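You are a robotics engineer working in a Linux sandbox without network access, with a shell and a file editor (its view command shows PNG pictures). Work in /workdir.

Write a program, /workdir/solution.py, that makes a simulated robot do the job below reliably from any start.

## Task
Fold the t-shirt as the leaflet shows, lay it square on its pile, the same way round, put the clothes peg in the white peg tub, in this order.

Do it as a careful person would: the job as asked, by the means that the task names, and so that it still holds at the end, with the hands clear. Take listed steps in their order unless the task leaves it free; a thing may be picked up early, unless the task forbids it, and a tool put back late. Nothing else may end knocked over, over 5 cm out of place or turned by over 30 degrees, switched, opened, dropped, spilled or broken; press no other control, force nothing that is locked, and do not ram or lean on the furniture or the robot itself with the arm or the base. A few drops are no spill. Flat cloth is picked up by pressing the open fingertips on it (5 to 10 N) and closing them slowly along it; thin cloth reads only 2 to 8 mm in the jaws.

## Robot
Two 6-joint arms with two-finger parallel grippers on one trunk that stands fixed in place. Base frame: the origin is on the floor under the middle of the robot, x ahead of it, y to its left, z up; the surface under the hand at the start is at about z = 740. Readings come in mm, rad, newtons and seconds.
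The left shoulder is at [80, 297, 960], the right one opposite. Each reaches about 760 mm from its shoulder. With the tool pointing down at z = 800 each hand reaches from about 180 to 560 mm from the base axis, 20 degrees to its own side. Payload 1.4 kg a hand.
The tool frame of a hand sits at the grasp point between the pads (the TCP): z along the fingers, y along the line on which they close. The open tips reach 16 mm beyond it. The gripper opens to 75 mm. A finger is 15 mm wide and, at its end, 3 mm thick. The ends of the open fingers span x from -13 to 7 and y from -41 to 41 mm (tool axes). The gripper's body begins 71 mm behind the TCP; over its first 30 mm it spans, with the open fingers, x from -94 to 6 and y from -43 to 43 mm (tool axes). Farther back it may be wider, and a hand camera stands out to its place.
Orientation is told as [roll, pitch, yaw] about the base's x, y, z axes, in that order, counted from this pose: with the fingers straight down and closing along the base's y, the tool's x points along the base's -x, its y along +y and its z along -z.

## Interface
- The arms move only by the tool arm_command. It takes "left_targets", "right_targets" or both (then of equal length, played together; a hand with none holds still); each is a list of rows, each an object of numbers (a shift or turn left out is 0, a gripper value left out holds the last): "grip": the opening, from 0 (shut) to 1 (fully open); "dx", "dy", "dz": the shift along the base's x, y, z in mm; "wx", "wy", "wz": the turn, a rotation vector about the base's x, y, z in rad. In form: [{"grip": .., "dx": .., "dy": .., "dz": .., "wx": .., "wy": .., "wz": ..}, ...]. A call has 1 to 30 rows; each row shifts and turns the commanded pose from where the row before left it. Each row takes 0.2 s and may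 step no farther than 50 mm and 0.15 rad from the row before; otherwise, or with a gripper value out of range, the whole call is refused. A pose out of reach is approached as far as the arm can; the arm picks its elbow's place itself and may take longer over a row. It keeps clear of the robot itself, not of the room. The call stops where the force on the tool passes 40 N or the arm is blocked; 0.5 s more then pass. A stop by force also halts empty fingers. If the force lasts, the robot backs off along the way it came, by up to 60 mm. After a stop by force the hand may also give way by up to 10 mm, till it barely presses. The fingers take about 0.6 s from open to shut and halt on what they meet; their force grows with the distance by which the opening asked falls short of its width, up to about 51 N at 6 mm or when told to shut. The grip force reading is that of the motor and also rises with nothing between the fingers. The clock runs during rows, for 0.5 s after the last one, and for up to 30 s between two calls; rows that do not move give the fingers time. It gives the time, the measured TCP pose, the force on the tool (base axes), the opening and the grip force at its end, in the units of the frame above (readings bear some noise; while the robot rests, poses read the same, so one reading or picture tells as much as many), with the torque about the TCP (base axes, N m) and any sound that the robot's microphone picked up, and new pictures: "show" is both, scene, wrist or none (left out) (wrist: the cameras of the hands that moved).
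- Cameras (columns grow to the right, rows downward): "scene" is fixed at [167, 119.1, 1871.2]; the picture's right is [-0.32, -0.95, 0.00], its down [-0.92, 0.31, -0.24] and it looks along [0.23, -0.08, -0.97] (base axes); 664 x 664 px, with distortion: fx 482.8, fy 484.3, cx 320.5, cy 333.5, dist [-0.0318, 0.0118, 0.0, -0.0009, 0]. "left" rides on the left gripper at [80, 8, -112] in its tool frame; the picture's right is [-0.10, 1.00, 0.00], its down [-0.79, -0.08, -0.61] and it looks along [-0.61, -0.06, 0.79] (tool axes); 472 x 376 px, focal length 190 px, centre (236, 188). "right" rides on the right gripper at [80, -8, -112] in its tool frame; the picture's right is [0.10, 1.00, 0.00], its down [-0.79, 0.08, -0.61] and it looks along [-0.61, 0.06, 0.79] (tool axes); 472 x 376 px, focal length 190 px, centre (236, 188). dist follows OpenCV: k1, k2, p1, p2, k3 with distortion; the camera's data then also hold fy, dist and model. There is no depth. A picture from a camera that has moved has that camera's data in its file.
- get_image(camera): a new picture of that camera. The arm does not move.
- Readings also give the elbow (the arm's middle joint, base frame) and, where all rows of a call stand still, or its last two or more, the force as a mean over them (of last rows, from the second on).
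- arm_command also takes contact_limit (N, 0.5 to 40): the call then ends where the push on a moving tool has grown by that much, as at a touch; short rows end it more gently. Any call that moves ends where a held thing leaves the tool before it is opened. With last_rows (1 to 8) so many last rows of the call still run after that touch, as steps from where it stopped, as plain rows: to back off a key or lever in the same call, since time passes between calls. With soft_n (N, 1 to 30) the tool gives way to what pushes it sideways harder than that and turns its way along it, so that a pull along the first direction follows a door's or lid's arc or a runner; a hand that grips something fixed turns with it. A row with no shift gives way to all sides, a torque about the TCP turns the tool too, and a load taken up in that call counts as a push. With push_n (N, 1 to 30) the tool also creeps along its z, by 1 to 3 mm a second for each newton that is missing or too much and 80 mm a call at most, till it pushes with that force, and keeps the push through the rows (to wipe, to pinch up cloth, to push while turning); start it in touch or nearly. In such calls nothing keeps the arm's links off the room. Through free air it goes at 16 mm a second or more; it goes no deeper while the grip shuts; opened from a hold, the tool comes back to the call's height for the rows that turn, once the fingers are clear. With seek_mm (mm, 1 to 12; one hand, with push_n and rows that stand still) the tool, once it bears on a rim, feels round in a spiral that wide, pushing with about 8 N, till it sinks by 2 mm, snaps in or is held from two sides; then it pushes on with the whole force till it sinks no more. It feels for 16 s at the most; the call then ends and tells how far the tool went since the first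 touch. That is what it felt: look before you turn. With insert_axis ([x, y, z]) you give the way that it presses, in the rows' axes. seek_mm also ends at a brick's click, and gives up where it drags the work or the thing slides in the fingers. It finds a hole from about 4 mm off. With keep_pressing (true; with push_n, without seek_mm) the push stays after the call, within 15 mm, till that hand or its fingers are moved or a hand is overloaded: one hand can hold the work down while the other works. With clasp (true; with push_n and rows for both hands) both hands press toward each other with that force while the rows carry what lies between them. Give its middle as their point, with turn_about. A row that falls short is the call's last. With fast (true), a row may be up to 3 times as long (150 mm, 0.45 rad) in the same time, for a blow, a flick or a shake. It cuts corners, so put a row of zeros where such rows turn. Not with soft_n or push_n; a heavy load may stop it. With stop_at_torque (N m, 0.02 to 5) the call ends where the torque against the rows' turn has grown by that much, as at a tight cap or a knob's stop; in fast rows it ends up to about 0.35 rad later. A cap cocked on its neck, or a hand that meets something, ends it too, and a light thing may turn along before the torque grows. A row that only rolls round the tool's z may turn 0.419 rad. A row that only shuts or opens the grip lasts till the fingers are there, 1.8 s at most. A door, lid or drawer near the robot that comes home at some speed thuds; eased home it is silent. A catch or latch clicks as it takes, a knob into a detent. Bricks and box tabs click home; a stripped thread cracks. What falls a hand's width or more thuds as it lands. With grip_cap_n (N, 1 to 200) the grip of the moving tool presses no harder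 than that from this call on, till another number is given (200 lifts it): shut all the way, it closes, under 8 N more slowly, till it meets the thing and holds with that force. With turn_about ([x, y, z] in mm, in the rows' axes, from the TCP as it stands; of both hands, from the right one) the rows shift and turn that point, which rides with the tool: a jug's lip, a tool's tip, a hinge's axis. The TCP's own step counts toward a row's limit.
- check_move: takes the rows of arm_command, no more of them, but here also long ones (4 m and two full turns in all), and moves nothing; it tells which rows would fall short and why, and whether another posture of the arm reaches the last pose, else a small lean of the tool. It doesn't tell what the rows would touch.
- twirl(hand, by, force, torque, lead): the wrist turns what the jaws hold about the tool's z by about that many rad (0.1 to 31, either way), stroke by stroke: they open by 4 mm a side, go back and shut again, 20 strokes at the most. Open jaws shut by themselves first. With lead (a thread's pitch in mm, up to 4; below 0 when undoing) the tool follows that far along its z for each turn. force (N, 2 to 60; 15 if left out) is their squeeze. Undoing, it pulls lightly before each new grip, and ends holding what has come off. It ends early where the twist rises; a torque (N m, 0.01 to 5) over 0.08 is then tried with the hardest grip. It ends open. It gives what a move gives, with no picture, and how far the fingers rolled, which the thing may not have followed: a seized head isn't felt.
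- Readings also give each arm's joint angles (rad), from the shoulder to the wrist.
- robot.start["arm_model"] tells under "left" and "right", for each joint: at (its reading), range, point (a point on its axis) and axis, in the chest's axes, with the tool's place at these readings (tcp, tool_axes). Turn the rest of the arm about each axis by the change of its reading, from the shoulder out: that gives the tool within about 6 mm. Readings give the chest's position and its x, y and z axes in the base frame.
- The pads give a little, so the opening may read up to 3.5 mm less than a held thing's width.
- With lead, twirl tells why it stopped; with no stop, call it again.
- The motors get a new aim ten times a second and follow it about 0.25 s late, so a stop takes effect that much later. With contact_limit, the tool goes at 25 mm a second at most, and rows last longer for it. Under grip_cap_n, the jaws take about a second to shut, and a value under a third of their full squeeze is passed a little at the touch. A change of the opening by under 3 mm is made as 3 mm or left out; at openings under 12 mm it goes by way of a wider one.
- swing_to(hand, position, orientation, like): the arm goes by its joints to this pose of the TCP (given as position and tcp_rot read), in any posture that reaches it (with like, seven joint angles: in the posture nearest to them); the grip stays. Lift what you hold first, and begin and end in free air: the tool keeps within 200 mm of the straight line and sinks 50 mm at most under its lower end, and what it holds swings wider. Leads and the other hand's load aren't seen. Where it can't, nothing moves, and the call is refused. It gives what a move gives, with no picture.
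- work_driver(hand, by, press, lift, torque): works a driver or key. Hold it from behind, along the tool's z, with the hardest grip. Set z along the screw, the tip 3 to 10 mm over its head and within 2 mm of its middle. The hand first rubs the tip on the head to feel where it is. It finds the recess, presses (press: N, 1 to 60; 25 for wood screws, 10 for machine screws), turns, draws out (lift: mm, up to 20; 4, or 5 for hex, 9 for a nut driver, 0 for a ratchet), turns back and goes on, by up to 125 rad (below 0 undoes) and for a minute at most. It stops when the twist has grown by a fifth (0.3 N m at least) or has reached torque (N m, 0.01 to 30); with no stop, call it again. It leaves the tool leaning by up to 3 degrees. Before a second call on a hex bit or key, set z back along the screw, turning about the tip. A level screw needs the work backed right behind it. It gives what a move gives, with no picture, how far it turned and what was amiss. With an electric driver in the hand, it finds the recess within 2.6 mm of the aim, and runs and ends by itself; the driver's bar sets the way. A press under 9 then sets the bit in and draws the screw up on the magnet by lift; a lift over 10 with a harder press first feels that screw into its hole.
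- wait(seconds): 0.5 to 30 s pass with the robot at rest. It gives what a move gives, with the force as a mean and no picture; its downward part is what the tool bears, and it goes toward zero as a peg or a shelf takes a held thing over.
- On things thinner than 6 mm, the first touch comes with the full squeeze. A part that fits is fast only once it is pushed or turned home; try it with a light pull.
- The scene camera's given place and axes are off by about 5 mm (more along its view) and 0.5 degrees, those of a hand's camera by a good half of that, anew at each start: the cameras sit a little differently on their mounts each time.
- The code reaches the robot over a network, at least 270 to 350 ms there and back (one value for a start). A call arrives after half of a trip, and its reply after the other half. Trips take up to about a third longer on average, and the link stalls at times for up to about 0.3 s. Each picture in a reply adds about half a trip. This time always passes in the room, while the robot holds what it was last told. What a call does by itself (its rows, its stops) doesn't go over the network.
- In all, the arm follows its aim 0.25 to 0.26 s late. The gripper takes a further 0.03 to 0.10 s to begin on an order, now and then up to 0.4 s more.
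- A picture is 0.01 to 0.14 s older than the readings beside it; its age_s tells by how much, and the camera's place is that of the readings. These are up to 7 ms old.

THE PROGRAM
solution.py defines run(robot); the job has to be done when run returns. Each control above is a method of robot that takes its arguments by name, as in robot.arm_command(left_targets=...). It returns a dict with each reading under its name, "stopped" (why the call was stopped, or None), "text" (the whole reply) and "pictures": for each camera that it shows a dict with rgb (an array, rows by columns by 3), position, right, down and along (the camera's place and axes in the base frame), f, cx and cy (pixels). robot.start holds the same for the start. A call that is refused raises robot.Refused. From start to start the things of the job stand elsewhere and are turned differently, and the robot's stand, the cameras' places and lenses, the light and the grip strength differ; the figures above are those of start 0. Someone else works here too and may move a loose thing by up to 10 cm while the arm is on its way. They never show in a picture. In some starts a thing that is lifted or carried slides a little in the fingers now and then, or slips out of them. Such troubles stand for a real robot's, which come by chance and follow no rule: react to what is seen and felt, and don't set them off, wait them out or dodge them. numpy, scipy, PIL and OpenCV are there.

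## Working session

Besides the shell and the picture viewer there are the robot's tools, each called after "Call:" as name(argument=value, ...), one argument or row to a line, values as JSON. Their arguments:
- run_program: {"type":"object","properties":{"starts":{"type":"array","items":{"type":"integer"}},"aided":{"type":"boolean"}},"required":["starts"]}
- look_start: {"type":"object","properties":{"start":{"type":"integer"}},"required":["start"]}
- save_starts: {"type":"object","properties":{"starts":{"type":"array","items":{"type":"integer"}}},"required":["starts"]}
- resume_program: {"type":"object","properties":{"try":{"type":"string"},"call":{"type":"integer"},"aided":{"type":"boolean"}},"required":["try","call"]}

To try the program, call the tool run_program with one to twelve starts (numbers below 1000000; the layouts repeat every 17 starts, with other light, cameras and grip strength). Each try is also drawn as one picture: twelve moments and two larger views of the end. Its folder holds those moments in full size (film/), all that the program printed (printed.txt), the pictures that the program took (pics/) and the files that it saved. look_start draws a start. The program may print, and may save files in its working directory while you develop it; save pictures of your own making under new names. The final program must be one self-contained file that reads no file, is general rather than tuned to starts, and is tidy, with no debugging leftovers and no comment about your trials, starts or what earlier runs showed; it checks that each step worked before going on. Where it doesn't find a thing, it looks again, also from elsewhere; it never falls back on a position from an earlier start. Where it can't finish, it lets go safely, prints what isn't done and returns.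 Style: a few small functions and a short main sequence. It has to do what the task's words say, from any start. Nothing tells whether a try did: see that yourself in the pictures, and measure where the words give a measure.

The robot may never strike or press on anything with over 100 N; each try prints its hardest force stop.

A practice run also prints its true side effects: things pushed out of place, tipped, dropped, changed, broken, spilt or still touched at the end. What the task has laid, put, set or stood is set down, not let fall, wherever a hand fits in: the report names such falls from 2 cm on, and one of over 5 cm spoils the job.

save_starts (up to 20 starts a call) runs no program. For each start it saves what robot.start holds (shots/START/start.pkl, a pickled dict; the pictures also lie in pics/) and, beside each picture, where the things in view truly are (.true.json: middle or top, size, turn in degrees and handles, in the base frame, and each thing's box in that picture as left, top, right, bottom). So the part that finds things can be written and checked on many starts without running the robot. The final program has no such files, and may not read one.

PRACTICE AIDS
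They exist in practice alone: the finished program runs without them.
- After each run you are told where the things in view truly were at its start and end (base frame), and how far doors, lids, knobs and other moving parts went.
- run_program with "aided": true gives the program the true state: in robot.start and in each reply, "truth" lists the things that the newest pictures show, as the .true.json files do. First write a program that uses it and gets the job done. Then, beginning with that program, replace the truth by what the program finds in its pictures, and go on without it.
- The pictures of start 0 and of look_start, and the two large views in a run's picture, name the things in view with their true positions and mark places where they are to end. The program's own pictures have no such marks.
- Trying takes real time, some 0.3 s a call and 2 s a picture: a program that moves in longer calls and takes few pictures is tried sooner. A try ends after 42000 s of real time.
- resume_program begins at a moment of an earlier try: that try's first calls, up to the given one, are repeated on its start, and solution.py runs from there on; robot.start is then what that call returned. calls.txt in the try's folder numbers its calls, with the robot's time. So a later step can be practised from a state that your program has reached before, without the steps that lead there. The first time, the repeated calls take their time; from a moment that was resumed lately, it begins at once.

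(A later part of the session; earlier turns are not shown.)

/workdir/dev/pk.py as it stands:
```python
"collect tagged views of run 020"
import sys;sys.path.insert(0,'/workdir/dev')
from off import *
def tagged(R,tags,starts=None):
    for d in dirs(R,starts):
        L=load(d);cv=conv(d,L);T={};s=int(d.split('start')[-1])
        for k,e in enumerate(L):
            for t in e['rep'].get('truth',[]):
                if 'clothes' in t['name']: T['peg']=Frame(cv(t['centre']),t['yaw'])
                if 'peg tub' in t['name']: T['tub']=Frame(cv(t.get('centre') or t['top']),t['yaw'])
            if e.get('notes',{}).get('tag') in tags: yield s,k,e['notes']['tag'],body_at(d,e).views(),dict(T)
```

Call:
run_program(
  starts=[1003,1004,1005,1006,1007,1008,1009,1010,1013,1016,1017,1018],
  aided=false,
)

```text
start 1003: the program ran to its end; ended at 364 s after 125 calls; force stops 0; side effects: none; picture: runs/025_start1003/film.png
truly, at the start (base frame, mm): blue club t-shirt middle [434.0, 30.0, 742.0], its own corners (two of the hem, then the upper outer ends) [[174.0, -152.0, 742.0], [174.0, 212.0, 743.0], [561.0, 305.0, 743.0], [561.0, -245.0, 743.0]], the middle of its top edge [658.0, 30.0, 742.0], 100% lying open; clothes peg middle [428.0, -221.0, 748.0], turned 5.0 degrees; white peg tub top [584.0, 408.0, 744.0], turned -105.0 degrees; folded blue t-shirt middle [339.0, 411.0, 771.0], turned -88.0 degrees; folded blue t-shirt middle [350.0, 405.0, 750.0], turned -90.0 degrees; field tray middle [315.0, -397.0, 755.0], turned -90.0 degrees; peg tub middle [584.0, 408.0, 756.0], turned -105.0 degrees; landing cloth middle [547.0, -381.0, 769.0], its own corners [[525.0, -363.0, 767.0], [570.0, -483.0, 745.0], [479.0, -280.0, 766.0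], [564.0, -322.0, 740.0]], 16% lying open
truly, at the end (base frame, mm): blue club t-shirt middle [336.0, 415.0, 796.0], its own corners (two of the hem, then the upper outer ends) [[407.0, 519.0, 796.0], [427.0, 324.0, 795.0], [410.0, 459.0, 803.0], [381.0, 377.0, 800.0]], the middle of its top edge [457.0, 424.0, 783.0], 29% lying open; clothes peg middle [591.0, 403.0, 752.0], turned 76.0 degrees; white peg tub top [584.0, 408.0, 744.0], turned -105.0 degrees; folded blue t-shirt middle [339.0, 412.0, 771.0], turned -88.0 degrees; folded blue t-shirt middle [349.0, 405.0, 750.0], turned -90.0 degrees; field tray middle [315.0, -397.0, 755.0], turned -90.0 degrees; landing cloth middle [547.0, -381.0, 769.0], its own corners [[525.0, -363.0, 767.0], [570.0, -483.0, 745.0], [479.0, -280.0, 766.0], [564.0, -322.0, 740.0]], 16% lying open; peg tub middle [584.0, 408.0, 756.0], turned -105.0 degrees

start 1004: the program ran to its end; ended at 355 s after 124 calls; force stops 0; side effects: none; picture: runs/025_start1004/film.png
truly, at the start (base frame, mm): blue club t-shirt middle [434.0, -70.0, 742.0], its own corners (two of the hem, then the upper outer ends) [[174.0, -252.0, 742.0], [174.0, 112.0, 743.0], [561.0, 205.0, 743.0], [561.0, -345.0, 743.0]], the middle of its top edge [658.0, -70.0, 742.0], 100% lying open; clothes peg middle [291.0, -291.0, 748.0], turned 9.0 degrees; white peg tub top [597.0, 289.0, 744.0], turned -90.0 degrees; folded blue t-shirt middle [363.0, 326.0, 771.0], turned -76.0 degrees; folded blue t-shirt middle [377.0, 328.0, 750.0], turned -79.0 degrees; field tray middle [315.0, -497.0, 755.0], turned -90.0 degrees; landing cloth middle [547.0, -481.0, 769.0], its own corners [[525.0, -463.0, 767.0], [570.0, -583.0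, 745.0], [479.0, -380.0, 766.0], [564.0, -422.0, 740.0]], 16% lying open; peg tub middle [597.0, 289.0, 756.0], turned -90.0 degrees
truly, at the end (base frame, mm): blue club t-shirt middle [352.0, 332.0, 795.0], its own corners (two of the hem, then the upper outer ends) [[411.0, 467.0, 758.0], [433.0, 268.0, 789.0], [433.0, 354.0, 782.0], [408.0, 317.0, 798.0]], the middle of its top edge [480.0, 356.0, 783.0], 31% lying open; clothes peg middle [591.0, 291.0, 752.0], turned -88.0 degrees; white peg tub top [595.0, 289.0, 744.0], turned -90.0 degrees; field tray middle [315.0, -497.0, 755.0], turned -90.0 degrees; folded blue t-shirt middle [363.0, 326.0, 771.0], turned -76.0 degrees; folded blue t-shirt middle [377.0, 328.0, 750.0], turned -79.0 degrees; landing cloth middle [547.0, -481.0, 769.0], its own corners [[525.0, -463.0, 767.0], [570.0, -583.0, 745.0], [479.0, -380.0, 766.0], [564.0, -422.0, 740.0]], 16% lying open

start 1005: the program ran to its end; ended at 377 s after 134 calls; force stops 0; side effects: none; picture: runs/025_start1005/film.png
truly, at the start (base frame, mm): blue club t-shirt middle [434.0, -20.0, 742.0], its own corners (two of the hem, then the upper outer ends) [[174.0, -202.0, 742.0], [174.0, 162.0, 743.0], [561.0, 255.0, 743.0], [561.0, -295.0, 743.0]], the middle of its top edge [658.0, -20.0, 742.0], 100% lying open; clothes peg middle [386.0, -232.0, 748.0], turned 17.0 degrees; white peg tub top [566.0, 408.0, 744.0], turned -66.0 degrees; folded blue t-shirt middle [323.0, 381.0, 771.0], turned -100.0 degrees; folded blue t-shirt middle [331.0, 365.0, 750.0], turned -102.0 degrees; field tray middle [315.0, -447.0, 755.0], turned -90.0 degrees; landing cloth middle [547.0, -431.0, 769.0], its own corners [[525.0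, -413.0, 767.0], [570.0, -533.0, 745.0], [479.0, -330.0, 766.0], [564.0, -372.0, 740.0]], 16% lying open
truly, at the end (base frame, mm): blue club t-shirt middle [314.0, 377.0, 796.0], its own corners (two of the hem, then the upper outer ends) [[416.0, 412.0, 788.0], [377.0, 324.0, 795.0], [385.0, 425.0, 801.0], [361.0, 313.0, 797.0]], the middle of its top edge [441.0, 337.0, 780.0], 27% lying open; clothes peg middle [558.0, 406.0, 752.0], turned -69.0 degrees; white peg tub top [566.0, 408.0, 744.0], turned -66.0 degrees; folded blue t-shirt middle [323.0, 381.0, 771.0], turned -100.0 degrees; field tray middle [315.0, -447.0, 755.0], turned -90.0 degrees; folded blue t-shirt middle [331.0, 365.0, 750.0], turned -102.0 degrees; landing cloth middle [547.0, -431.0, 769.0], its own corners [[525.0, -413.0, 767.0], [570.0, -533.0, 745.0], [479.0, -330.0, 766.0], [564.0, -372.0, 740.0]], 16% lying open; peg tub middle [566.0, 408.0, 756.0], turned -66.0 degrees

start 1006: the program ran to its end; ended at 400 s after 137 calls; force stops 0; side effects: none; picture: runs/025_start1006/film.png
truly, at the start (base frame, mm): blue club t-shirt middle [484.0, 80.0, 742.0], its own corners (two of the hem, then the upper outer ends) [[224.0, -102.0, 742.0], [224.0, 262.0, 743.0], [611.0, 355.0, 743.0], [611.0, -195.0, 743.0]], the middle of its top edge [708.0, 80.0, 742.0], 100% lying open; clothes peg middle [397.0, -182.0, 748.0], turned -24.0 degrees; white peg tub top [632.0, 454.0, 744.0], turned -82.0 degrees; field tray middle [365.0, -347.0, 755.0], turned -90.0 degrees; folded blue t-shirt middle [375.0, 496.0, 771.0], turned -92.0 degrees; folded blue t-shirt middle [384.0, 486.0, 750.0], turned -95.0 degrees
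truly, at the end (base frame, mm): blue club t-shirt middle [367.0, 490.0, 796.0], its own corners (two of the hem, then the upper outer ends) [[446.0, 532.0, 792.0], [446.0, 404.0, 796.0], [431.0, 538.0, 817.0], [401.0, 421.0, 796.0]], the middle of its top edge [490.0, 494.0, 784.0], 27% lying open; clothes peg middle [636.0, 463.0, 752.0], turned 100.0 degrees; white peg tub top [632.0, 454.0, 744.0], turned -82.0 degrees; folded blue t-shirt middle [375.0, 496.0, 771.0], turned -92.0 degrees; folded blue t-shirt middle [384.0, 486.0, 750.0], turned -95.0 degrees; field tray middle [365.0, -347.0, 755.0], turned -90.0 degrees

start 1007: the program ran to its end; ended at 349 s after 120 calls; force stops 0; side effects: none; picture: runs/025_start1007/film.png
truly, at the start (base frame, mm): blue club t-shirt middle [434.0, -20.0, 742.0], its own corners (two of the hem, then the upper outer ends) [[174.0, -202.0, 742.0], [174.0, 162.0, 743.0], [561.0, 255.0, 743.0], [561.0, -295.0, 743.0]], the middle of its top edge [658.0, -20.0, 742.0], 100% lying open; clothes peg middle [379.0, -260.0, 748.0], turned 11.0 degrees; white peg tub top [591.0, 393.0, 744.0], turned -83.0 degrees; folded blue t-shirt middle [363.0, 389.0, 771.0], turned -83.0 degrees; folded blue t-shirt middle [377.0, 387.0, 750.0], turned -86.0 degrees; field tray middle [315.0, -447.0, 755.0], turned -90.0 degrees
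truly, at the end (base frame, mm): blue club t-shirt middle [359.0, 392.0, 795.0], its own corners (two of the hem, then the upper outer ends) [[439.0, 460.0, 784.0], [456.0, 331.0, 784.0], [423.0, 455.0, 809.0], [405.0, 327.0, 800.0]], the middle of its top edge [486.0, 413.0, 776.0], 28% lying open; clothes peg middle [589.0, 396.0, 752.0], turned 97.0 degrees; white peg tub top [590.0, 393.0, 744.0], turned -83.0 degrees; field tray middle [315.0, -447.0, 755.0], turned -90.0 degrees; folded blue t-shirt middle [363.0, 389.0, 771.0], turned -83.0 degrees; folded blue t-shirt middle [377.0, 387.0, 750.0], turned -86.0 degrees; landing cloth middle [547.0, -431.0, 769.0], its own corners [[525.0, -413.0, 767.0], [570.0, -533.0, 745.0], [479.0, -330.0, 766.0], [564.0, -372.0, 740.0]], 16% lying open; peg tub middle [590.0, 393.0, 756.0], turned -83.0 degrees

start 1008: the program ran to its end; ended at 351 s after 121 calls; force stops 0; side effects: none; picture: runs/025_start1008/film.png
truly, at the start (base frame, mm): blue club t-shirt middle [434.0, 30.0, 742.0], its own corners (two of the hem, then the upper outer ends) [[174.0, -152.0, 742.0], [174.0, 212.0, 743.0], [561.0, 305.0, 743.0], [561.0, -245.0, 743.0]], the middle of its top edge [658.0, 30.0, 742.0], 100% lying open; clothes peg middle [405.0, -200.0, 748.0], turned -17.0 degrees; white peg tub top [559.0, 431.0, 744.0], turned -118.0 degrees; folded blue t-shirt middle [316.0, 416.0, 771.0], turned -93.0 degrees; folded blue t-shirt middle [325.0, 405.0, 750.0], turned -95.0 degrees; peg tub middle [559.0, 431.0, 756.0], turned -118.0 degrees; field tray middle [315.0, -397.0, 755.0], turned -90.0 degrees
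truly, at the end (base frame, mm): blue club t-shirt middle [314.0, 419.0, 794.0], its own corners (two of the hem, then the upper outer ends) [[401.0, 477.0, 796.0], [401.0, 368.0, 786.0], [389.0, 456.0, 803.0], [344.0, 363.0, 791.0]], the middle of its top edge [439.0, 410.0, 777.0], 28% lying open; clothes peg middle [560.0, 430.0, 752.0], turned 62.0 degrees; white peg tub top [559.0, 431.0, 744.0], turned -118.0 degrees; folded blue t-shirt middle [316.0, 416.0, 771.0], turned -93.0 degrees; folded blue t-shirt middle [325.0, 405.0, 750.0], turned -95.0 degrees; field tray middle [315.0, -397.0, 755.0], turned -90.0 degrees; landing cloth middle [547.0, -381.0, 769.0], its own corners [[525.0, -363.0, 767.0], [570.0, -483.0, 745.0], [479.0, -280.0, 766.0], [564.0, -322.0, 740.0]], 16% lying open; peg tub middle [559.0, 431.0, 756.0], turned -118.0 degrees

start 1009: the program ran to its end; ended at 422 s after 132 calls; force stops 0; side effects: none; picture: runs/025_start1009/film.png
truly, at the start (base frame, mm): blue club t-shirt middle [434.0, 80.0, 742.0], its own corners (two of the hem, then the upper outer ends) [[174.0, -102.0, 742.0], [174.0, 262.0, 743.0], [561.0, 355.0, 743.0], [561.0, -195.0, 743.0]], the middle of its top edge [658.0, 80.0, 742.0], 100% lying open; clothes peg middle [346.0, -184.0, 748.0], turned 1.0 degrees; white peg tub top [533.0, 503.0, 744.0], turned -107.0 degrees; folded blue t-shirt middle [309.0, 500.0, 771.0], turned -88.0 degrees; folded blue t-shirt middle [319.0, 494.0, 750.0], turned -90.0 degrees; field tray middle [315.0, -347.0, 755.0], turned -90.0 degrees; peg tub middle [533.0, 503.0, 756.0], turned -107.0 degrees
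truly, at the end (base frame, mm): blue club t-shirt middle [308.0, 504.0, 796.0], its own corners (two of the hem, then the upper outer ends) [[371.0, 580.0, 783.0], [396.0, 469.0, 786.0], [388.0, 530.0, 784.0], [364.0, 482.0, 801.0]], the middle of its top edge [435.0, 505.0, 772.0], 29% lying open; clothes peg middle [542.0, 502.0, 752.0], turned 76.0 degrees; white peg tub top [533.0, 503.0, 744.0], turned -107.0 degrees; folded blue t-shirt middle [309.0, 500.0, 771.0], turned -88.0 degrees; folded blue t-shirt middle [319.0, 494.0, 750.0], turned -90.0 degrees; field tray middle [315.0, -347.0, 755.0], turned -90.0 degrees; peg tub middle [533.0, 503.0, 756.0], turned -107.0 degrees; landing cloth middle [547.0, -331.0, 769.0], its own corners [[525.0, -313.0, 767.0], [570.0, -433.0, 745.0], [479.0, -230.0, 766.0], [564.0, -272.0, 740.0]], 16% lying open

start 1010: the program ran to its end; ended at 366 s after 126 calls; force stops 0; side effects: none; picture: runs/025_start1010/film.png
truly, at the start (base frame, mm): blue club t-shirt middle [434.0, -120.0, 742.0], its own corners (two of the hem, then the upper outer ends) [[174.0, -302.0, 742.0], [174.0, 62.0, 743.0], [561.0, 155.0, 743.0], [561.0, -395.0, 743.0]], the middle of its top edge [658.0, -120.0, 742.0], 100% lying open; clothes peg middle [346.0, -375.0, 748.0], turned -15.0 degrees; white peg tub top [602.0, 287.0, 744.0], turned -93.0 degrees; folded blue t-shirt middle [374.0, 308.0, 771.0], turned -89.0 degrees; folded blue t-shirt middle [383.0, 301.0, 750.0], turned -91.0 degrees; field tray middle [315.0, -547.0, 755.0], turned -90.0 degrees; landing cloth middle [547.0, -531.0, 769.0], its own corners [[525.0, -513.0, 767.0], [570.0, -633.0, 745.0], [479.0, -430.0, 766.0], [564.0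, -472.0, 740.0]], 16% lying open
truly, at the end (base frame, mm): blue club t-shirt middle [379.0, 309.0, 795.0], its own corners (two of the hem, then the upper outer ends) [[486.0, 412.0, 780.0], [463.0, 277.0, 786.0], [451.0, 348.0, 799.0], [413.0, 232.0, 806.0]], the middle of its top edge [502.0, 305.0, 770.0], 28% lying open; clothes peg middle [608.0, 291.0, 752.0], turned -92.0 degrees; white peg tub top [599.0, 287.0, 744.0], turned -92.0 degrees; field tray middle [315.0, -547.0, 755.0], turned -90.0 degrees; folded blue t-shirt middle [374.0, 308.0, 771.0], turned -89.0 degrees; folded blue t-shirt middle [383.0, 301.0, 750.0], turned -91.0 degrees; landing cloth middle [547.0, -531.0, 769.0], its own corners [[525.0, -513.0, 767.0], [570.0, -633.0, 745.0], [479.0, -430.0, 766.0], [564.0, -472.0, 740.0]], 16% lying open

start 1013: the program ran to its end; ended at 368 s after 127 calls; force stops 0; side effects: none; picture: runs/025_start1013/film.png
truly, at the start (base frame, mm): blue club t-shirt middle [434.0, 30.0, 742.0], its own corners (two of the hem, then the upper outer ends) [[174.0, -152.0, 742.0], [174.0, 212.0, 743.0], [561.0, 305.0, 743.0], [561.0, -245.0, 743.0]], the middle of its top edge [658.0, 30.0, 742.0], 100% lying open; clothes peg middle [322.0, -224.0, 748.0], turned 3.0 degrees; white peg tub top [562.0, 449.0, 744.0], turned -59.0 degrees; folded blue t-shirt middle [319.0, 402.0, 771.0], turned -86.0 degrees; folded blue t-shirt middle [333.0, 398.0, 750.0], turned -88.0 degrees; field tray middle [315.0, -397.0, 755.0], turned -90.0 degrees
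truly, at the end (base frame, mm): blue club t-shirt middle [325.0, 405.0, 794.0], its own corners (two of the hem, then the upper outer ends) [[405.0, 487.0, 787.0], [429.0, 327.0, 783.0], [403.0, 444.0, 798.0], [372.0, 372.0, 791.0]], the middle of its top edge [444.0, 415.0, 773.0], 29% lying open; clothes peg middle [557.0, 452.0, 752.0], turned -61.0 degrees; white peg tub top [561.0, 449.0, 744.0], turned -59.0 degrees; folded blue t-shirt middle [319.0, 402.0, 771.0], turned -86.0 degrees; folded blue t-shirt middle [333.0, 398.0, 750.0], turned -88.0 degrees; field tray middle [315.0, -397.0, 755.0], turned -90.0 degrees; landing cloth middle [547.0, -381.0, 769.0], its own corners [[525.0, -363.0, 767.0], [570.0, -483.0, 745.0], [479.0, -280.0, 766.0], [564.0, -322.0, 740.0]], 16% lying open; peg tub middle [561.0, 449.0, 756.0], turned -59.0 degrees

start 1016: the program ran to its end; ended at 383 s after 125 calls; force stops 0; side effects: none; picture: runs/025_start1016/film.png
truly, at the start (base frame, mm): blue club t-shirt middle [434.0, 30.0, 742.0], its own corners (two of the hem, then the upper outer ends) [[174.0, -152.0, 742.0], [174.0, 212.0, 743.0], [561.0, 305.0, 743.0], [561.0, -245.0, 743.0]], the middle of its top edge [658.0, 30.0, 742.0], 100% lying open; clothes peg middle [290.0, -190.0, 748.0], turned -1.0 degrees; white peg tub top [593.0, 421.0, 744.0], turned -88.0 degrees; field tray middle [315.0, -397.0, 755.0], turned -90.0 degrees; folded blue t-shirt middle [378.0, 459.0, 771.0], turned -92.0 degrees; folded blue t-shirt middle [387.0, 449.0, 750.0], turned -94.0 degrees; landing cloth middle [547.0, -381.0, 769.0], its own corners [[525.0, -363.0, 767.0], [570.0, -483.0, 745.0], [479.0, -280.0, 766.0], [564.0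, -322.0, 740.0]], 16% lying open
truly, at the end (base frame, mm): blue club t-shirt middle [372.0, 458.0, 796.0], its own corners (two of the hem, then the upper outer ends) [[445.0, 485.0, 787.0], [461.0, 399.0, 790.0], [448.0, 499.0, 804.0], [425.0, 406.0, 797.0]], the middle of its top edge [498.0, 455.0, 782.0], 27% lying open; clothes peg middle [595.0, 419.0, 752.0], turned 91.0 degrees; white peg tub top [591.0, 421.0, 744.0], turned -88.0 degrees; folded blue t-shirt middle [378.0, 459.0, 771.0], turned -92.0 degrees; field tray middle [315.0, -397.0, 755.0], turned -90.0 degrees; folded blue t-shirt middle [387.0, 449.0, 750.0], turned -94.0 degrees; landing cloth middle [547.0, -381.0, 769.0], its own corners [[525.0, -363.0, 767.0], [570.0, -483.0, 745.0], [479.0, -280.0, 766.0], [564.0, -322.0, 740.0]], 16% lying open; peg tub middle [591.0, 421.0, 756.0], turned -88.0 degrees

start 1017: the program ran to its end; ended at 468 s after 164 calls; force stops 1, the hardest at 40 N; side effects: none; picture: runs/025_start1017/film.png
truly, at the start (base frame, mm): blue club t-shirt middle [434.0, 80.0, 742.0], its own corners (two of the hem, then the upper outer ends) [[174.0, -102.0, 742.0], [174.0, 262.0, 743.0], [561.0, 355.0, 743.0], [561.0, -195.0, 743.0]], the middle of its top edge [658.0, 80.0, 742.0], 100% lying open; clothes peg middle [327.0, -169.0, 748.0], turned 9.0 degrees; white peg tub top [560.0, 517.0, 744.0], turned -87.0 degrees; folded blue t-shirt middle [333.0, 454.0, 771.0], turned -81.0 degrees; folded blue t-shirt middle [347.0, 455.0, 750.0], turned -84.0 degrees; field tray middle [315.0, -347.0, 755.0], turned -90.0 degrees; landing cloth middle [547.0, -331.0, 769.0], its own corners [[525.0, -313.0, 767.0], [570.0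, -433.0, 745.0], [479.0, -230.0, 766.0], [564.0, -272.0, 740.0]], 16% lying open
truly, at the end (base frame, mm): blue club t-shirt middle [333.0, 459.0, 794.0], its own corners (two of the hem, then the upper outer ends) [[409.0, 536.0, 787.0], [453.0, 404.0, 785.0], [401.0, 514.0, 803.0], [384.0, 422.0, 789.0]], the middle of its top edge [452.0, 476.0, 779.0], 29% lying open; clothes peg middle [574.0, 516.0, 752.0], turned 92.0 degrees; white peg tub top [544.0, 504.0, 744.0], turned -90.0 degrees; folded blue t-shirt middle [333.0, 454.0, 771.0], turned -81.0 degrees; folded blue t-shirt middle [347.0, 455.0, 750.0], turned -84.0 degrees; field tray middle [315.0, -347.0, 755.0], turned -90.0 degrees; peg tub middle [544.0, 504.0, 756.0], turned -90.0 degrees; landing cloth middle [547.0, -331.0, 769.0], its own corners [[525.0, -313.0, 767.0], [570.0, -433.0, 745.0], [479.0, -230.0, 766.0], [564.0, -272.0, 740.0]], 16% lying open

start 1018: the program ran to its end; ended at 386 s after 140 calls; force stops 0; side effects: none; picture: runs/025_start1018/film.png
truly, at the start (base frame, mm): blue club t-shirt middle [434.0, 30.0, 742.0], its own corners (two of the hem, then the upper outer ends) [[174.0, -152.0, 742.0], [174.0, 212.0, 743.0], [561.0, 305.0, 743.0], [561.0, -245.0, 743.0]], the middle of its top edge [658.0, 30.0, 742.0], 100% lying open; clothes peg middle [316.0, -231.0, 748.0], turned -27.0 degrees; white peg tub top [544.0, 477.0, 744.0], turned -80.0 degrees; folded blue t-shirt middle [316.0, 404.0, 771.0], turned -97.0 degrees; folded blue t-shirt middle [325.0, 390.0, 750.0], turned -99.0 degrees; field tray middle [315.0, -397.0, 755.0], turned -90.0 degrees; peg tub middle [544.0, 477.0, 756.0], turned -80.0 degrees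; landing cloth middle [547.0, -381.0, 769.0], its own corners [[525.0, -363.0, 767.0], [570.0, -483.0, 745.0], [479.0, -280.0, 766.0], [564.0, -322.0, 740.0]], 16% lying open; leaflet middle [753.0, 385.0, 873.0], turned -89.0 degrees
truly, at the end (base frame, mm): blue club t-shirt middle [300.0, 404.0, 796.0], its own corners (two of the hem, then the upper outer ends) [[383.0, 428.0, 805.0], [381.0, 341.0, 787.0], [351.0, 460.0, 805.0], [309.0, 329.0, 796.0]], the middle of its top edge [430.0, 396.0, 783.0], 27% lying open; clothes peg middle [545.0, 480.0, 752.0], turned 103.0 degrees; white peg tub top [541.0, 476.0, 744.0], turned -81.0 degrees; folded blue t-shirt middle [316.0, 404.0, 771.0], turned -97.0 degrees; folded blue t-shirt middle [325.0, 390.0, 750.0], turned -99.0 degrees; field tray middle [315.0, -397.0, 755.0], turned -90.0 degrees; landing cloth middle [547.0, -381.0, 769.0], its own corners [[525.0, -363.0, 767.0], [570.0, -483.0, 745.0], [479.0, -280.0, 766.0], [564.0, -322.0, 740.0]], 16% lying open; peg tub middle [541.0, 476.0, 756.0], turned -81.0 degrees
```

```bash
cd /workdir; grep -h "offsets\|Not done\|!!" runs/025*/log.txt | cut -c1-200; cat runs/025*/printed.txt | head; cat dev/fin.py; python dev/fin.py 025; python dev/wd.py 025
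```

```text
   offsets [ 29.2 -12.2  -2. ]
   offsets [30.9  0.   2. ]
   offsets [ 5.4 -2.1  2. ]
   offsets [ 26.5 -21.6  -8. ]
   offsets [31.2 -2.4  0. ]
   offsets [ 3.9 -0.6  0. ]
   offsets [48.1 -6.8  2. ]
   offsets [  6.4 -18.8  -2. ]
   offsets [ 13.3 -10.1  -2. ]
   offsets [ 2.6 -6.1 -2. ]
   offsets [21.   2.5  0. ]
   offsets [9.  3.9 0. ]
   offsets [28.4 -7.6  0. ]
   offsets [10.1 -5.7 -2. ]
   offsets [ 31.8 -20.   -2. ]
   offsets [ 39.5 -20.5  -4. ]
   offsets [44.2 -8.4  0. ]
   offsets [15.7 -7.2  0. ]
   offsets [27.9 -4.4  0. ]
   offsets [17.5 -4.3 -2. ]
   offsets [ 18.4 -19.9  -6. ]
   offsets [18.9 -6.1 -2. ]
   offsets [11.5 -4.1 -2. ]
   offsets [ 31.4 -12.3  -2. ]
   offsets [ 38.8 -13.6  -4. ]
   offsets [ 7.2 -8.9 -2. ]
    !! stopped in row 6 (right hand): the force on the tool passed its limit at 40 N (the readings are from after the stop); the commanded pose is now the measured one
   offsets [ 24.6 -13.8  -6. ]
   offsets [20.4 -8.5 -4. ]
   offsets [ 7.7  1.  -2. ]
   offsets [25.1  2.3  2. ]
   offsets [ 2.4 -3.9 -2. ]
    !! stopped in row 9 (right hand): the held thing left the tool; the commanded pose is now the measured one
"fin.py R: the laid shirts from above (check_laid views) with the pile's true box"
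import sys;sys.path.insert(0,'/workdir/dev')
from pk import *
ims=[]
for d in dirs(sys.argv[1],eval(sys.argv[2]) if len(sys.argv)>2 else None):
    L=load(d);K=[k for k,e in enumerate(L) if 'offsets' in e.get('notes',{}) and e['who']=='travel'];F=[e['notes']['pilefit'] for e in L if 'pilefit' in e.get('notes',{})]
    if not K: continue
    pile=Frame(*F[0][:2])
    for k in K[0]-1,K[0]:
        v=body_at(d,L[k]).views()[0];im=top(v,pile,(-160,160),(-150,150),1.0,PILE+15)
        cv2.rectangle(im,(150-107,160-122),(150+107,160+122),(0,0,255));cv2.putText(im,d.split('start')[-1],(3,18),0,.6,(0,0,255),2);ims.append(im)
sheet(ims,6)
003 strip 192 192 186 182 175 189 192 193 | pack 190 193 194 193 193 | turned 193 193 194 192 193 | laid 198 199 213 227 225
004 strip 195 195 194 185 178 184 178 167 | pack 194 202 205 202 197 | turned 199 205 205 200 191 | laid 197 204 216 230 223
005 strip 176 181 174 165 158 165 163 162 | pack 175 178 173 168 173 | turned 180 181 173 174 173 | laid 176 187 199 203 193
006 strip 191 194 188 178 163 176 176 169 | pack 183 190 194 191 190 | turned 184 190 193 190 190 | laid 191 204 209 218 222
007 strip 190 194 191 181 170 180 180 179 | pack 184 187 189 189 186 | turned 187 190 191 189 186 | laid 183 190 193 203 204
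008 strip 184 190 191 185 177 181 180 nan | pack 195 196 196 194 187 | turned 194 194 194 192 189 | laid 194 199 203 213 214
009 strip 180 188 188 183 173 179 178 170 | pack 191 196 194 189 179 | turned 191 194 192 184 177 | laid 197 199 210 220 217
010 strip 166 175 176 174 168 176 172 170 | pack 181 180 184 184 179 | turned 184 187 189 188 182 | laid 183 196 205 216 214
013 strip 184 185 185 178 170 175 173 167 | pack 194 198 197 189 178 | turned 194 198 194 185 177 | laid 201 206 216 225 229
016 strip 178 183 182 176 169 175 173 170 | pack 185 188 187 184 179 | turned 185 187 185 183 178 | laid 184 189 200 211 209
017 strip 173 183 185 184 171 178 178 176 | pack 186 192 188 189 190 | turned 189 190 189 189 191 | laid 198 202 210 222 221
018 strip 180 181 183 178 169 177 176 171 | pack 183 185 184 182 178 | turned 186 188 188 185 177 | laid 185 193 203 208 183
 [93. 94. 91. 85. 81. 93. 95. 95.] [90. 93. 94. 95. 89. 85. 82. 78.]
 [92. 96. 95. 94. 92.] [94. 95. 95. 94. 92.]
 [95. 95. 95. 95. 92.] [94. 97. 95. 93. 92.]
 [ 95.  97. 101. 105. 101.] [ 95. 100. 106. 112. 111.]
```

View /workdir/v/a.png

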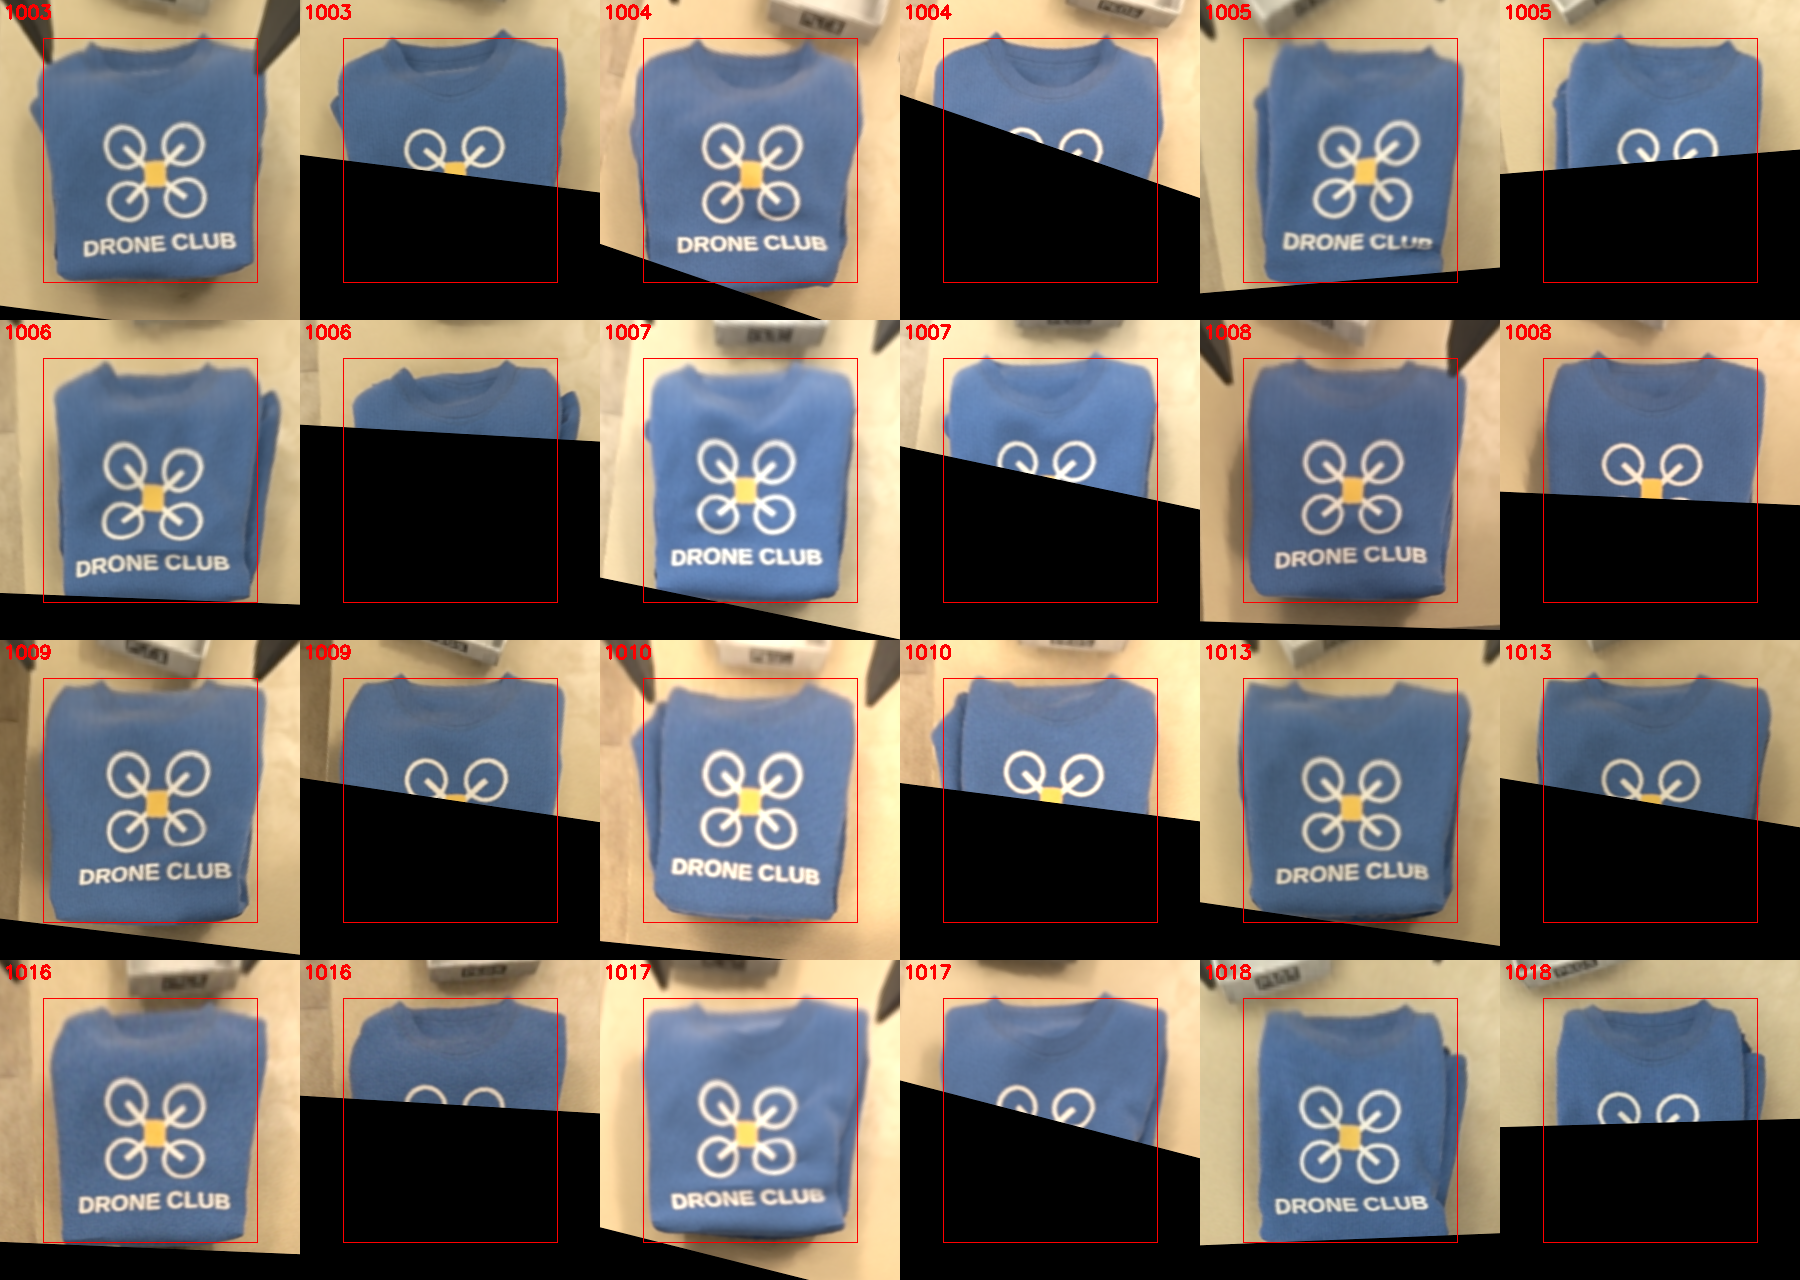

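```bash
cd /workdir; grep -n -B12 -A70 "!!" runs/025_start1017/log.txt | grep -v "spot\|box" | cut -c1-170 | head -60; grep -n "see\|tub_below\|white_around\|set_down\|bring" runs/025_start1017/log.txt | cut -c1-170
```

```text
76-   strip [523.7  33.9] 0.4 [475.9 181. ]
77- 50 travel    t=153.5 T=54650 l tip [336.5 116.4 892.8] miss [ 1.3 -0.1  2.8] F [7.5, -3.2, 0.9] w 75.0 0.2 
78- 50 travel    t=153.5 T=54650 r tip [340.3 -49.9 892.9] miss [4.  1.2 2.9] F [6.8, 3.5, 0.2] w 75.0 0.1 
79- 51 travel    t=155.0 T=54653 l tip [283.  103.5 841.5] miss [-12.5   6.6  -1.5] F [5.0, -3.3, -1.9] w 35.6 0.0 
80- 51 travel    t=155.0 T=54653 r tip [287.5 -36.4 839.6] miss [-8.9 -4.4 -3.4] F [5.6, 3.9, -1.6] w 35.2 0.0 
81- 52 hover     t=157.1 T=54658 l tip [294.   96.6 787.8] miss [-1.6 -0.3 -0.2] F [1.2, -0.4, 2.5] w 35.6 0.0 
82- 52 hover     t=157.1 T=54658 r tip [298.2 -30.2 786.2] miss [ 1.8  1.9 -1.8] F [-0.2, 0.6, 3.6] w 35.2 0.1 
83- 53 hover     t=158.7 T=54664 l tip [295.5  97.5 774.3] miss [-0.1  0.6 -0.7] F [0.4, -1.4, 3.6] w 35.6 0.1 
84- 53 hover     t=158.7 T=54664 r tip [296.4 -32.1 774.6] miss [-0.  -0.1 -0.4] F [-1.0, 0.9, 3.4] w 35.2 0.0 
85- 54 press     t=160.7 T=54699 l tip [291.5  99.7 742.5] miss [0. 0. 0.] F [-0.4, 1.4, -1.4] w 35.6 0.0 NOT OK
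86- 54 press     t=160.7 T=54699 r tip [294.5 -33.5 745.9] miss [0. 0. 0.] F [-0.7, -1.5, 3.7] w 35.2 0.4 NOT OK
87:    !! stopped in row 6 (right hand): the force on the tool passed its limit at 40 N (the readings are from after the stop); the commanded pose is now the measured one
88- 55 press     t=162.4 T=54761 l tip [292.2  99.7 741.9] miss [-3.4  2.8 -0.4] F [1.6, -0.2, 6.6] w 35.4 0.1 
89- 55 press     t=162.4 T=54761 r tip [292.7 -34.1 743.9] miss [-3.7 -2.   1.5] F [-1.0, -3.5, 19.0] w 35.0 0.0 
90- 56 pinch     t=165.3 T=54881 l tip [307.1  97.5 741. ] miss [-6.3  0.5 -1.3] F [-6.4, 3.3, 6.2] w 3.5 45.6 
91- 56 pinch     t=165.3 T=54881 r tip [311.8 -25.2 743.7] miss [-2.3  6.7  1.4] F [-6.0, -3.6, 9.4] w 3.2 57.5 
92- 57 pinch_end t=166.6 T=54934 l tip [315.8  93.1 758.5] miss [ 2.5 -3.9  6.1] F [-1.5, -0.5, -4.5] w 3.5 45.7 
93- 57 pinch_end t=166.6 T=54934 r tip [312.8 -28.3 753.7] miss [-1.4  3.7  1.4] F [-1.3, 1.5, -4.3] w 3.2 58.0 
94- 58 fold_hem  t=170.9 T=55122 l tip [381.1  99.7 889.7] miss [ 1.6 -4.8 -0.3] F [-7.0, 0.9, -1.6] w 3.2 45.1 
95- 58 fold_hem  t=170.9 T=55122 r tip [381.5 -37.9 885.7] miss [ 1.1  0.6 -4.3] F [-6.0, -1.8, -2.1] w 3.2 57.7 
96- 59 fold_hem  t=174.3 T=55268 l tip [499.2 113.8 769.6] miss [ 2.8 -0.8  5.6] F [-10.3, 1.9, 0.8] w 3.2 45.0 
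97- 59 fold_hem  t=174.3 T=55268 r tip [506.7 -22.6 770.8] miss [5.7 5.6 6.8] F [-9.9, -1.9, 0.9] w 3.2 58.2 
98- 60 let_go    t=177.0 T=55355 l tip [554.2 117.6 850. ] miss [7.8 1.4 6. ] F [-10.6, 3.4, 0.0] w 29.9 0.1 
99- 60 let_go    t=177.0 T=55355 r tip [557.7 -26.8 857.7] miss [ 6.8 -0.2 13.7] F [-9.5, -3.8, -0.1] w 29.9 0.0 
100- 61 travel    t=182.0 T=55366 l tip [336.8 176.  953.2] miss [0.  0.7 3.2] F [8.6, -1.7, 1.9] w 75.0 0.1 
101- 61 travel    t=182.0 T=55366 r tip [336.9 -95.2 950.1] miss [ 0.1 -0.5  0.1] F [7.5, 2.9, 1.2] w 74.5 0.0 
102- 62 travel    t=184.7 T=55373 l tip [447.  177.4 948.1] miss [ 0.2  2.1 -1.9] F [-11.2, 2.9, -4.8] w 75.0 0.1 
103- 62 travel    t=184.7 T=55373 r tip [445.5 -96.2 950.2] miss [-1.2 -1.4  0.2] F [-10.8, -5.0, -4.2] w 74.5 0.0 
106-   pack [407.4  40.1] 0.3 [228.  189.3]
107- 63 travel    t=188.9 T=55384 r tip [ 244.4 -467.5 1001.7] miss [-5.6  2.5  1.7] F [3.7, -4.7, 3.3] w 74.5 0.0 
108- 64 travel    t=194.0 T=55395 l tip [406.   42.4 868.1] miss [-1.4  2.3  0.1] F [6.9, -6.2, 0.7] w 75.0 0.1 
109- 65 hover     t=196.0 T=55400 l tip [406.2  41.9 814.7] miss [-1.2  1.9  1.7] F [0.6, -0.7, 3.6] w 75.0 0.0 
110- 66 hover     t=197.7 T=55405 l tip [405.2  42.4 796.7] miss [-2.2  2.3 -3.3] F [-1.1, 1.2, 2.3] w 75.0 0.1 
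111- 67 hover     t=199.3 T=55409 l tip [409.   37.3 795.9] miss [ 1.7 -2.8  3.9] F [1.0, -1.4, 2.4] w 75.0 0.1 
112- 68 hover     t=201.0 T=55413 l tip [407.4  40.8 784.7] miss [ 0.   0.7 -1.3] F [1.6, -0.7, 2.5] w 75.0 0.1 
113- 69 swivel    t=202.9 T=55456 l tip [406.   40.9 750.7] miss [-1.4  0.8  2.7] F [0.9, -0.4, 7.3] w 75.0 0.1 
114- 70 swivel    t=211.3 T=55914 l tip [375.6   7.7 846.8] miss [10.6 -7.3  8.8] F [-0.7, 0.9, -0.4] w 75.0 0.1 
115- 71 travel    t=214.8 T=55930 l tip [300.4 149.5 953.3] miss [ 5.4 -0.5  3.3] F [7.2, -4.4, 2.2] w 75.0 0.1 
116- 71 travel    t=214.8 T=55930 r tip [ 288.8 -121.2  948.4] miss [-6.2 -1.2 -1.6] F [-5.5, -4.0, -1.9] w 74.5 0.0 
117- 72 travel    t=217.4 T=55936 l tip [406.7 148.  945.4] miss [ 1.7 -2.  -4.6] F [-10.1, 3.1, -4.3] w 75.0 0.1 
118- 72 travel    t=217.4 T=55936 r tip [ 406.7 -121.7  951.7] miss [ 1.7 -1.7  1.7] F [-10.6, -3.9, -4.3] w 74.5 0.0 
121-   pack [361.1  29.5] -17.9 [229.8 190.2]
122- 73 travel    t=221.2 T=55946 r tip [ 249.1 -469.9 1001.8] miss [-0.9  0.1  1.8] F [4.0, -3.8, 4.2] w 74.5 0.0 
123- 74 travel    t=224.3 T=55954 l tip [288.9 400.4 991.9] miss [-1.1  0.4  1.9] F [5.7, 1.8, 2.2] w 75.0 0.1 
125-   see folded (array([315., 450.]), 10) true None
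126- 75 travel    t=226.4 T=55959 l tip [270.4 440.4 995.8] miss [-0.3 -1.8 -0.2] F [1.5, 0.3, -1.3] w 75.0 0.1 
127- 76 travel    t=228.9 T=55965 l tip [387.5 464.1 992. ] miss [-1.4  1.1 -4. ] F [-8.1, -4.1, -4.5] w 75.0 0.0 
130-   pile [320.7 457.4] 8.4 true None
131- 77 travel    t=233.8 T=55975 l tip [450.7 105.6 893.7] miss [-2.9  0.6  3.7] F [-2.2, -0.8, 1.7] w 75.0 0.0 
132- 77 travel    t=233.8 T=55975 r tip [390.7 -88.  887.7] miss [-1.4 -2.1 -2.3] F [0.8, 0.9, 3.4] w 74.5 0.0 
133- 78 travel    t=235.4 T=55980 l tip [483.3  70.4 856. ] miss [-0.8 -0.3  2. ] F [-11.8, 4.1, -2.3] w 47.4 0.2 
134- 78 travel    t=235.4 T=55980 r tip [437.3 -77.6 850.6] miss [ 0.5 -1.6 -3.4] F [-7.5, -1.0, -0.3] w 46.9 0.1 
135- 79 hover     t=237.5 T=55984 l tip [482.1  70.9 802.7] miss [-2.   0.1  3.7] F [-3.2, 1.3, 1.1] w 47.4 0.1 
136- 79 hover     t=237.5 T=55984 r tip [437.6 -75.8 796.6] miss [ 0.8  0.2 -2.4] F [0.0, 0.8, 3.6] w 46.9 0.1 
137- 80 hover     t=239.2 T=55989 l tip [485.4  69.  789. ] miss [ 1.2 -1.8  3. ] F [0.2, 0.1, 2.6] w 47.4 0.0 
138- 80 hover     t=239.2 T=55989 r tip [436.7 -75.8 786.2] miss [-0.1  0.2  0.2] F [0.6, 0.2, 2.3] w 46.9 0.0 
139- 81 hover     t=240.8 T=56011 l tip [485.3  69.9 780.2] miss [ 1.2 -0.9  2.2] F [1.1, 0.4, 2.8] w 47.4 0.0 
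140- 81 hover     t=240.8 T=56011 r tip [436.5 -75.7 777.3] miss [-0.3  0.3 -0.7] F [0.2, 0.8, 3.2] w 46.9 0.1 
141- 82 hover     t=242.5 T=56046 l tip [482.9  71.4 770.4] miss [-1.3  0.6 -1.6] F [0.1, -0.1, 3.3] w 47.4 0.0 
142- 82 hover     t=242.5 T=56046 r tip [436.6 -75.7 773.7] miss [-0.2  0.3  1.7] F [1.4, 0.6, 3.1] w 46.9 0.1 
125:   see folded (array([315., 450.]), 10) true None
179:   see peg tub (array([548., 523.]), np.int64(93)) true None
183:   see peg tub (array([555., 516.]), np.int64(90)) true None
186:   see clothes (array([ 304.5, -166.7]), np.float64(-172.6)) true None
187:   white_around False
189:   see clothes (array([ 303.2, -166.4]), np.float64(-170.7)) true None
191:   see clothes (array([ 304.9, -166.3]), np.float64(-173.0)) true None
197:109 bring     t=332.5 T=58328 r tip [409.8   9.1 792.2] miss [-0.2 -0.9 -0.8] F [0.0, 0.5, 1.8] w 17.5 22.5 
198:110 set_down  t=334.6 T=58334 r tip [409.8  10.5 761.1] miss [-0.2  0.5  0.1] F [0.3, -0.5, 2.3] w 17.5 22.4 
199:111 set_down  t=336.2 T=58339 r tip [410.6  10.6 749.6] miss [0.6 0.6 4.6] F [6.4, 4.5, 6.1] w 17.5 22.2 
200:112 set_down  t=339.2 T=58345 r tip [410.8  11.7 859.9] miss [0.8 1.7 4.9] F [-3.6, -2.8, -3.7] w 28.3 0.1 
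203:   see clothes (array([411.9,  14.4]), np.float64(-175.9)) true None
204:   white_around False
206:   see clothes (array([413. ,  13.6]), np.float64(-177.3)) true None
208:   see clothes (array([414.8,  13.2]), np.float64(-178.4)) true None
214:122 bring     t=368.4 T=58419 l tip [565.2 515.6 798.9] miss [ 3.4 -0.4  2.9] F [0.9, 0.5, 3.5] w 18.2 21.6 
215:   tub_below True
216:123 set_down  t=370.5 T=58425 l tip [562.2 514.4 763.3] miss [ 0.4 -1.6 -0.7] F [1.4, 0.3, 3.0] w 18.2 22.4 
217:124 set_down  t=372.1 T=58431 l tip [559.2 514.5 747.3] miss [-2.6 -1.5 -0.7] F [-5.3, -3.6, 4.8] w 18.2 21.9 
218:125 set_down  t=375.0 T=58440 l tip [568.1 516.2 861. ] miss [6.3 0.2 3. ] F [-12.2, -8.0, -1.5] w 29.2 0.1 
220:   see clothes (array([571.2, 519.7]), np.float64(90.7)) true None
221:   white_around False
222:   tub_below False
224:   see clothes (array([561.5, 520.5]), np.float64(89.3)) true None
226:   see clothes (array([562. , 522.1]), np.float64(89.1)) true None
234:   see clothes (array([588. , 522.5]), np.float64(96.4)) true None
235:   white_around False
237:   see clothes (array([576.4, 522.4]), np.float64(95.9)) true None
239:   see clothes (array([578. , 524.7]), np.float64(94.1)) true None
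246:144 bring     t=421.7 T=58556 l tip [559.6 514.9 791.3] miss [-2.2 -1.1 -4.7] F [0.5, 1.7, 2.2] w 21.2 22.8 
247:   tub_below True
248:145 set_down  t=423.8 T=58563 l tip [561.7 516.3 774.1] miss [-0.1  0.3 10.1] F [2.4, 1.4, 6.4] w 21.4 23.9 
249:146 set_down  t=425.6 T=58568 l tip [567.6 515.9 758.6] miss [ 5.8 -0.1 10.6] F [2.8, 3.6, 8.2] w 24.8 28.7 
250:147 set_down  t=428.4 T=58576 l tip [564.7 514.9 853.6] miss [ 2.9 -1.1 -4.4] F [-13.6, -6.8, -2.3] w 35.9 0.0 
252:   see clothes (array([562.9, 520.6]), np.float64(95.6)) true None
253:   white_around False
254:   tub_below False
256:   see clothes (array([555.2, 520.9]), np.float64(93.0)) true None
258:   see clothes (array([555.8, 524.6]), np.float64(94.7)) true None
265:157 bring     t=453.3 T=58638 l tip [562.  517.4 787.9] miss [ 0.2  1.4 -8.1] F [1.6, 0.3, 1.7] w 21.4 21.7 
266:   tub_below True
267:158 set_down  t=455.4 T=58646 l tip [560.6 513.9 768. ] miss [-1.2 -2.1  4. ] F [4.2, 4.4, 6.8] w 22.1 26.4 
268:159 set_down  t=457.6 T=58653 l tip [561.8 514.4 761.4] miss [ 0.  -1.6 13.4] F [-4.7, -1.8, 9.5] w 23.5 26.2 
269:160 set_down  t=460.5 T=58661 l tip [568.3 518.5 860.6] miss [6.5 2.5 2.6] F [-14.7, -6.9, -2.6] w 34.5 0.1 
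271:   see clothes (array([567.1, 517.3]), np.float64(94.3)) true None
272:   white_around True
```

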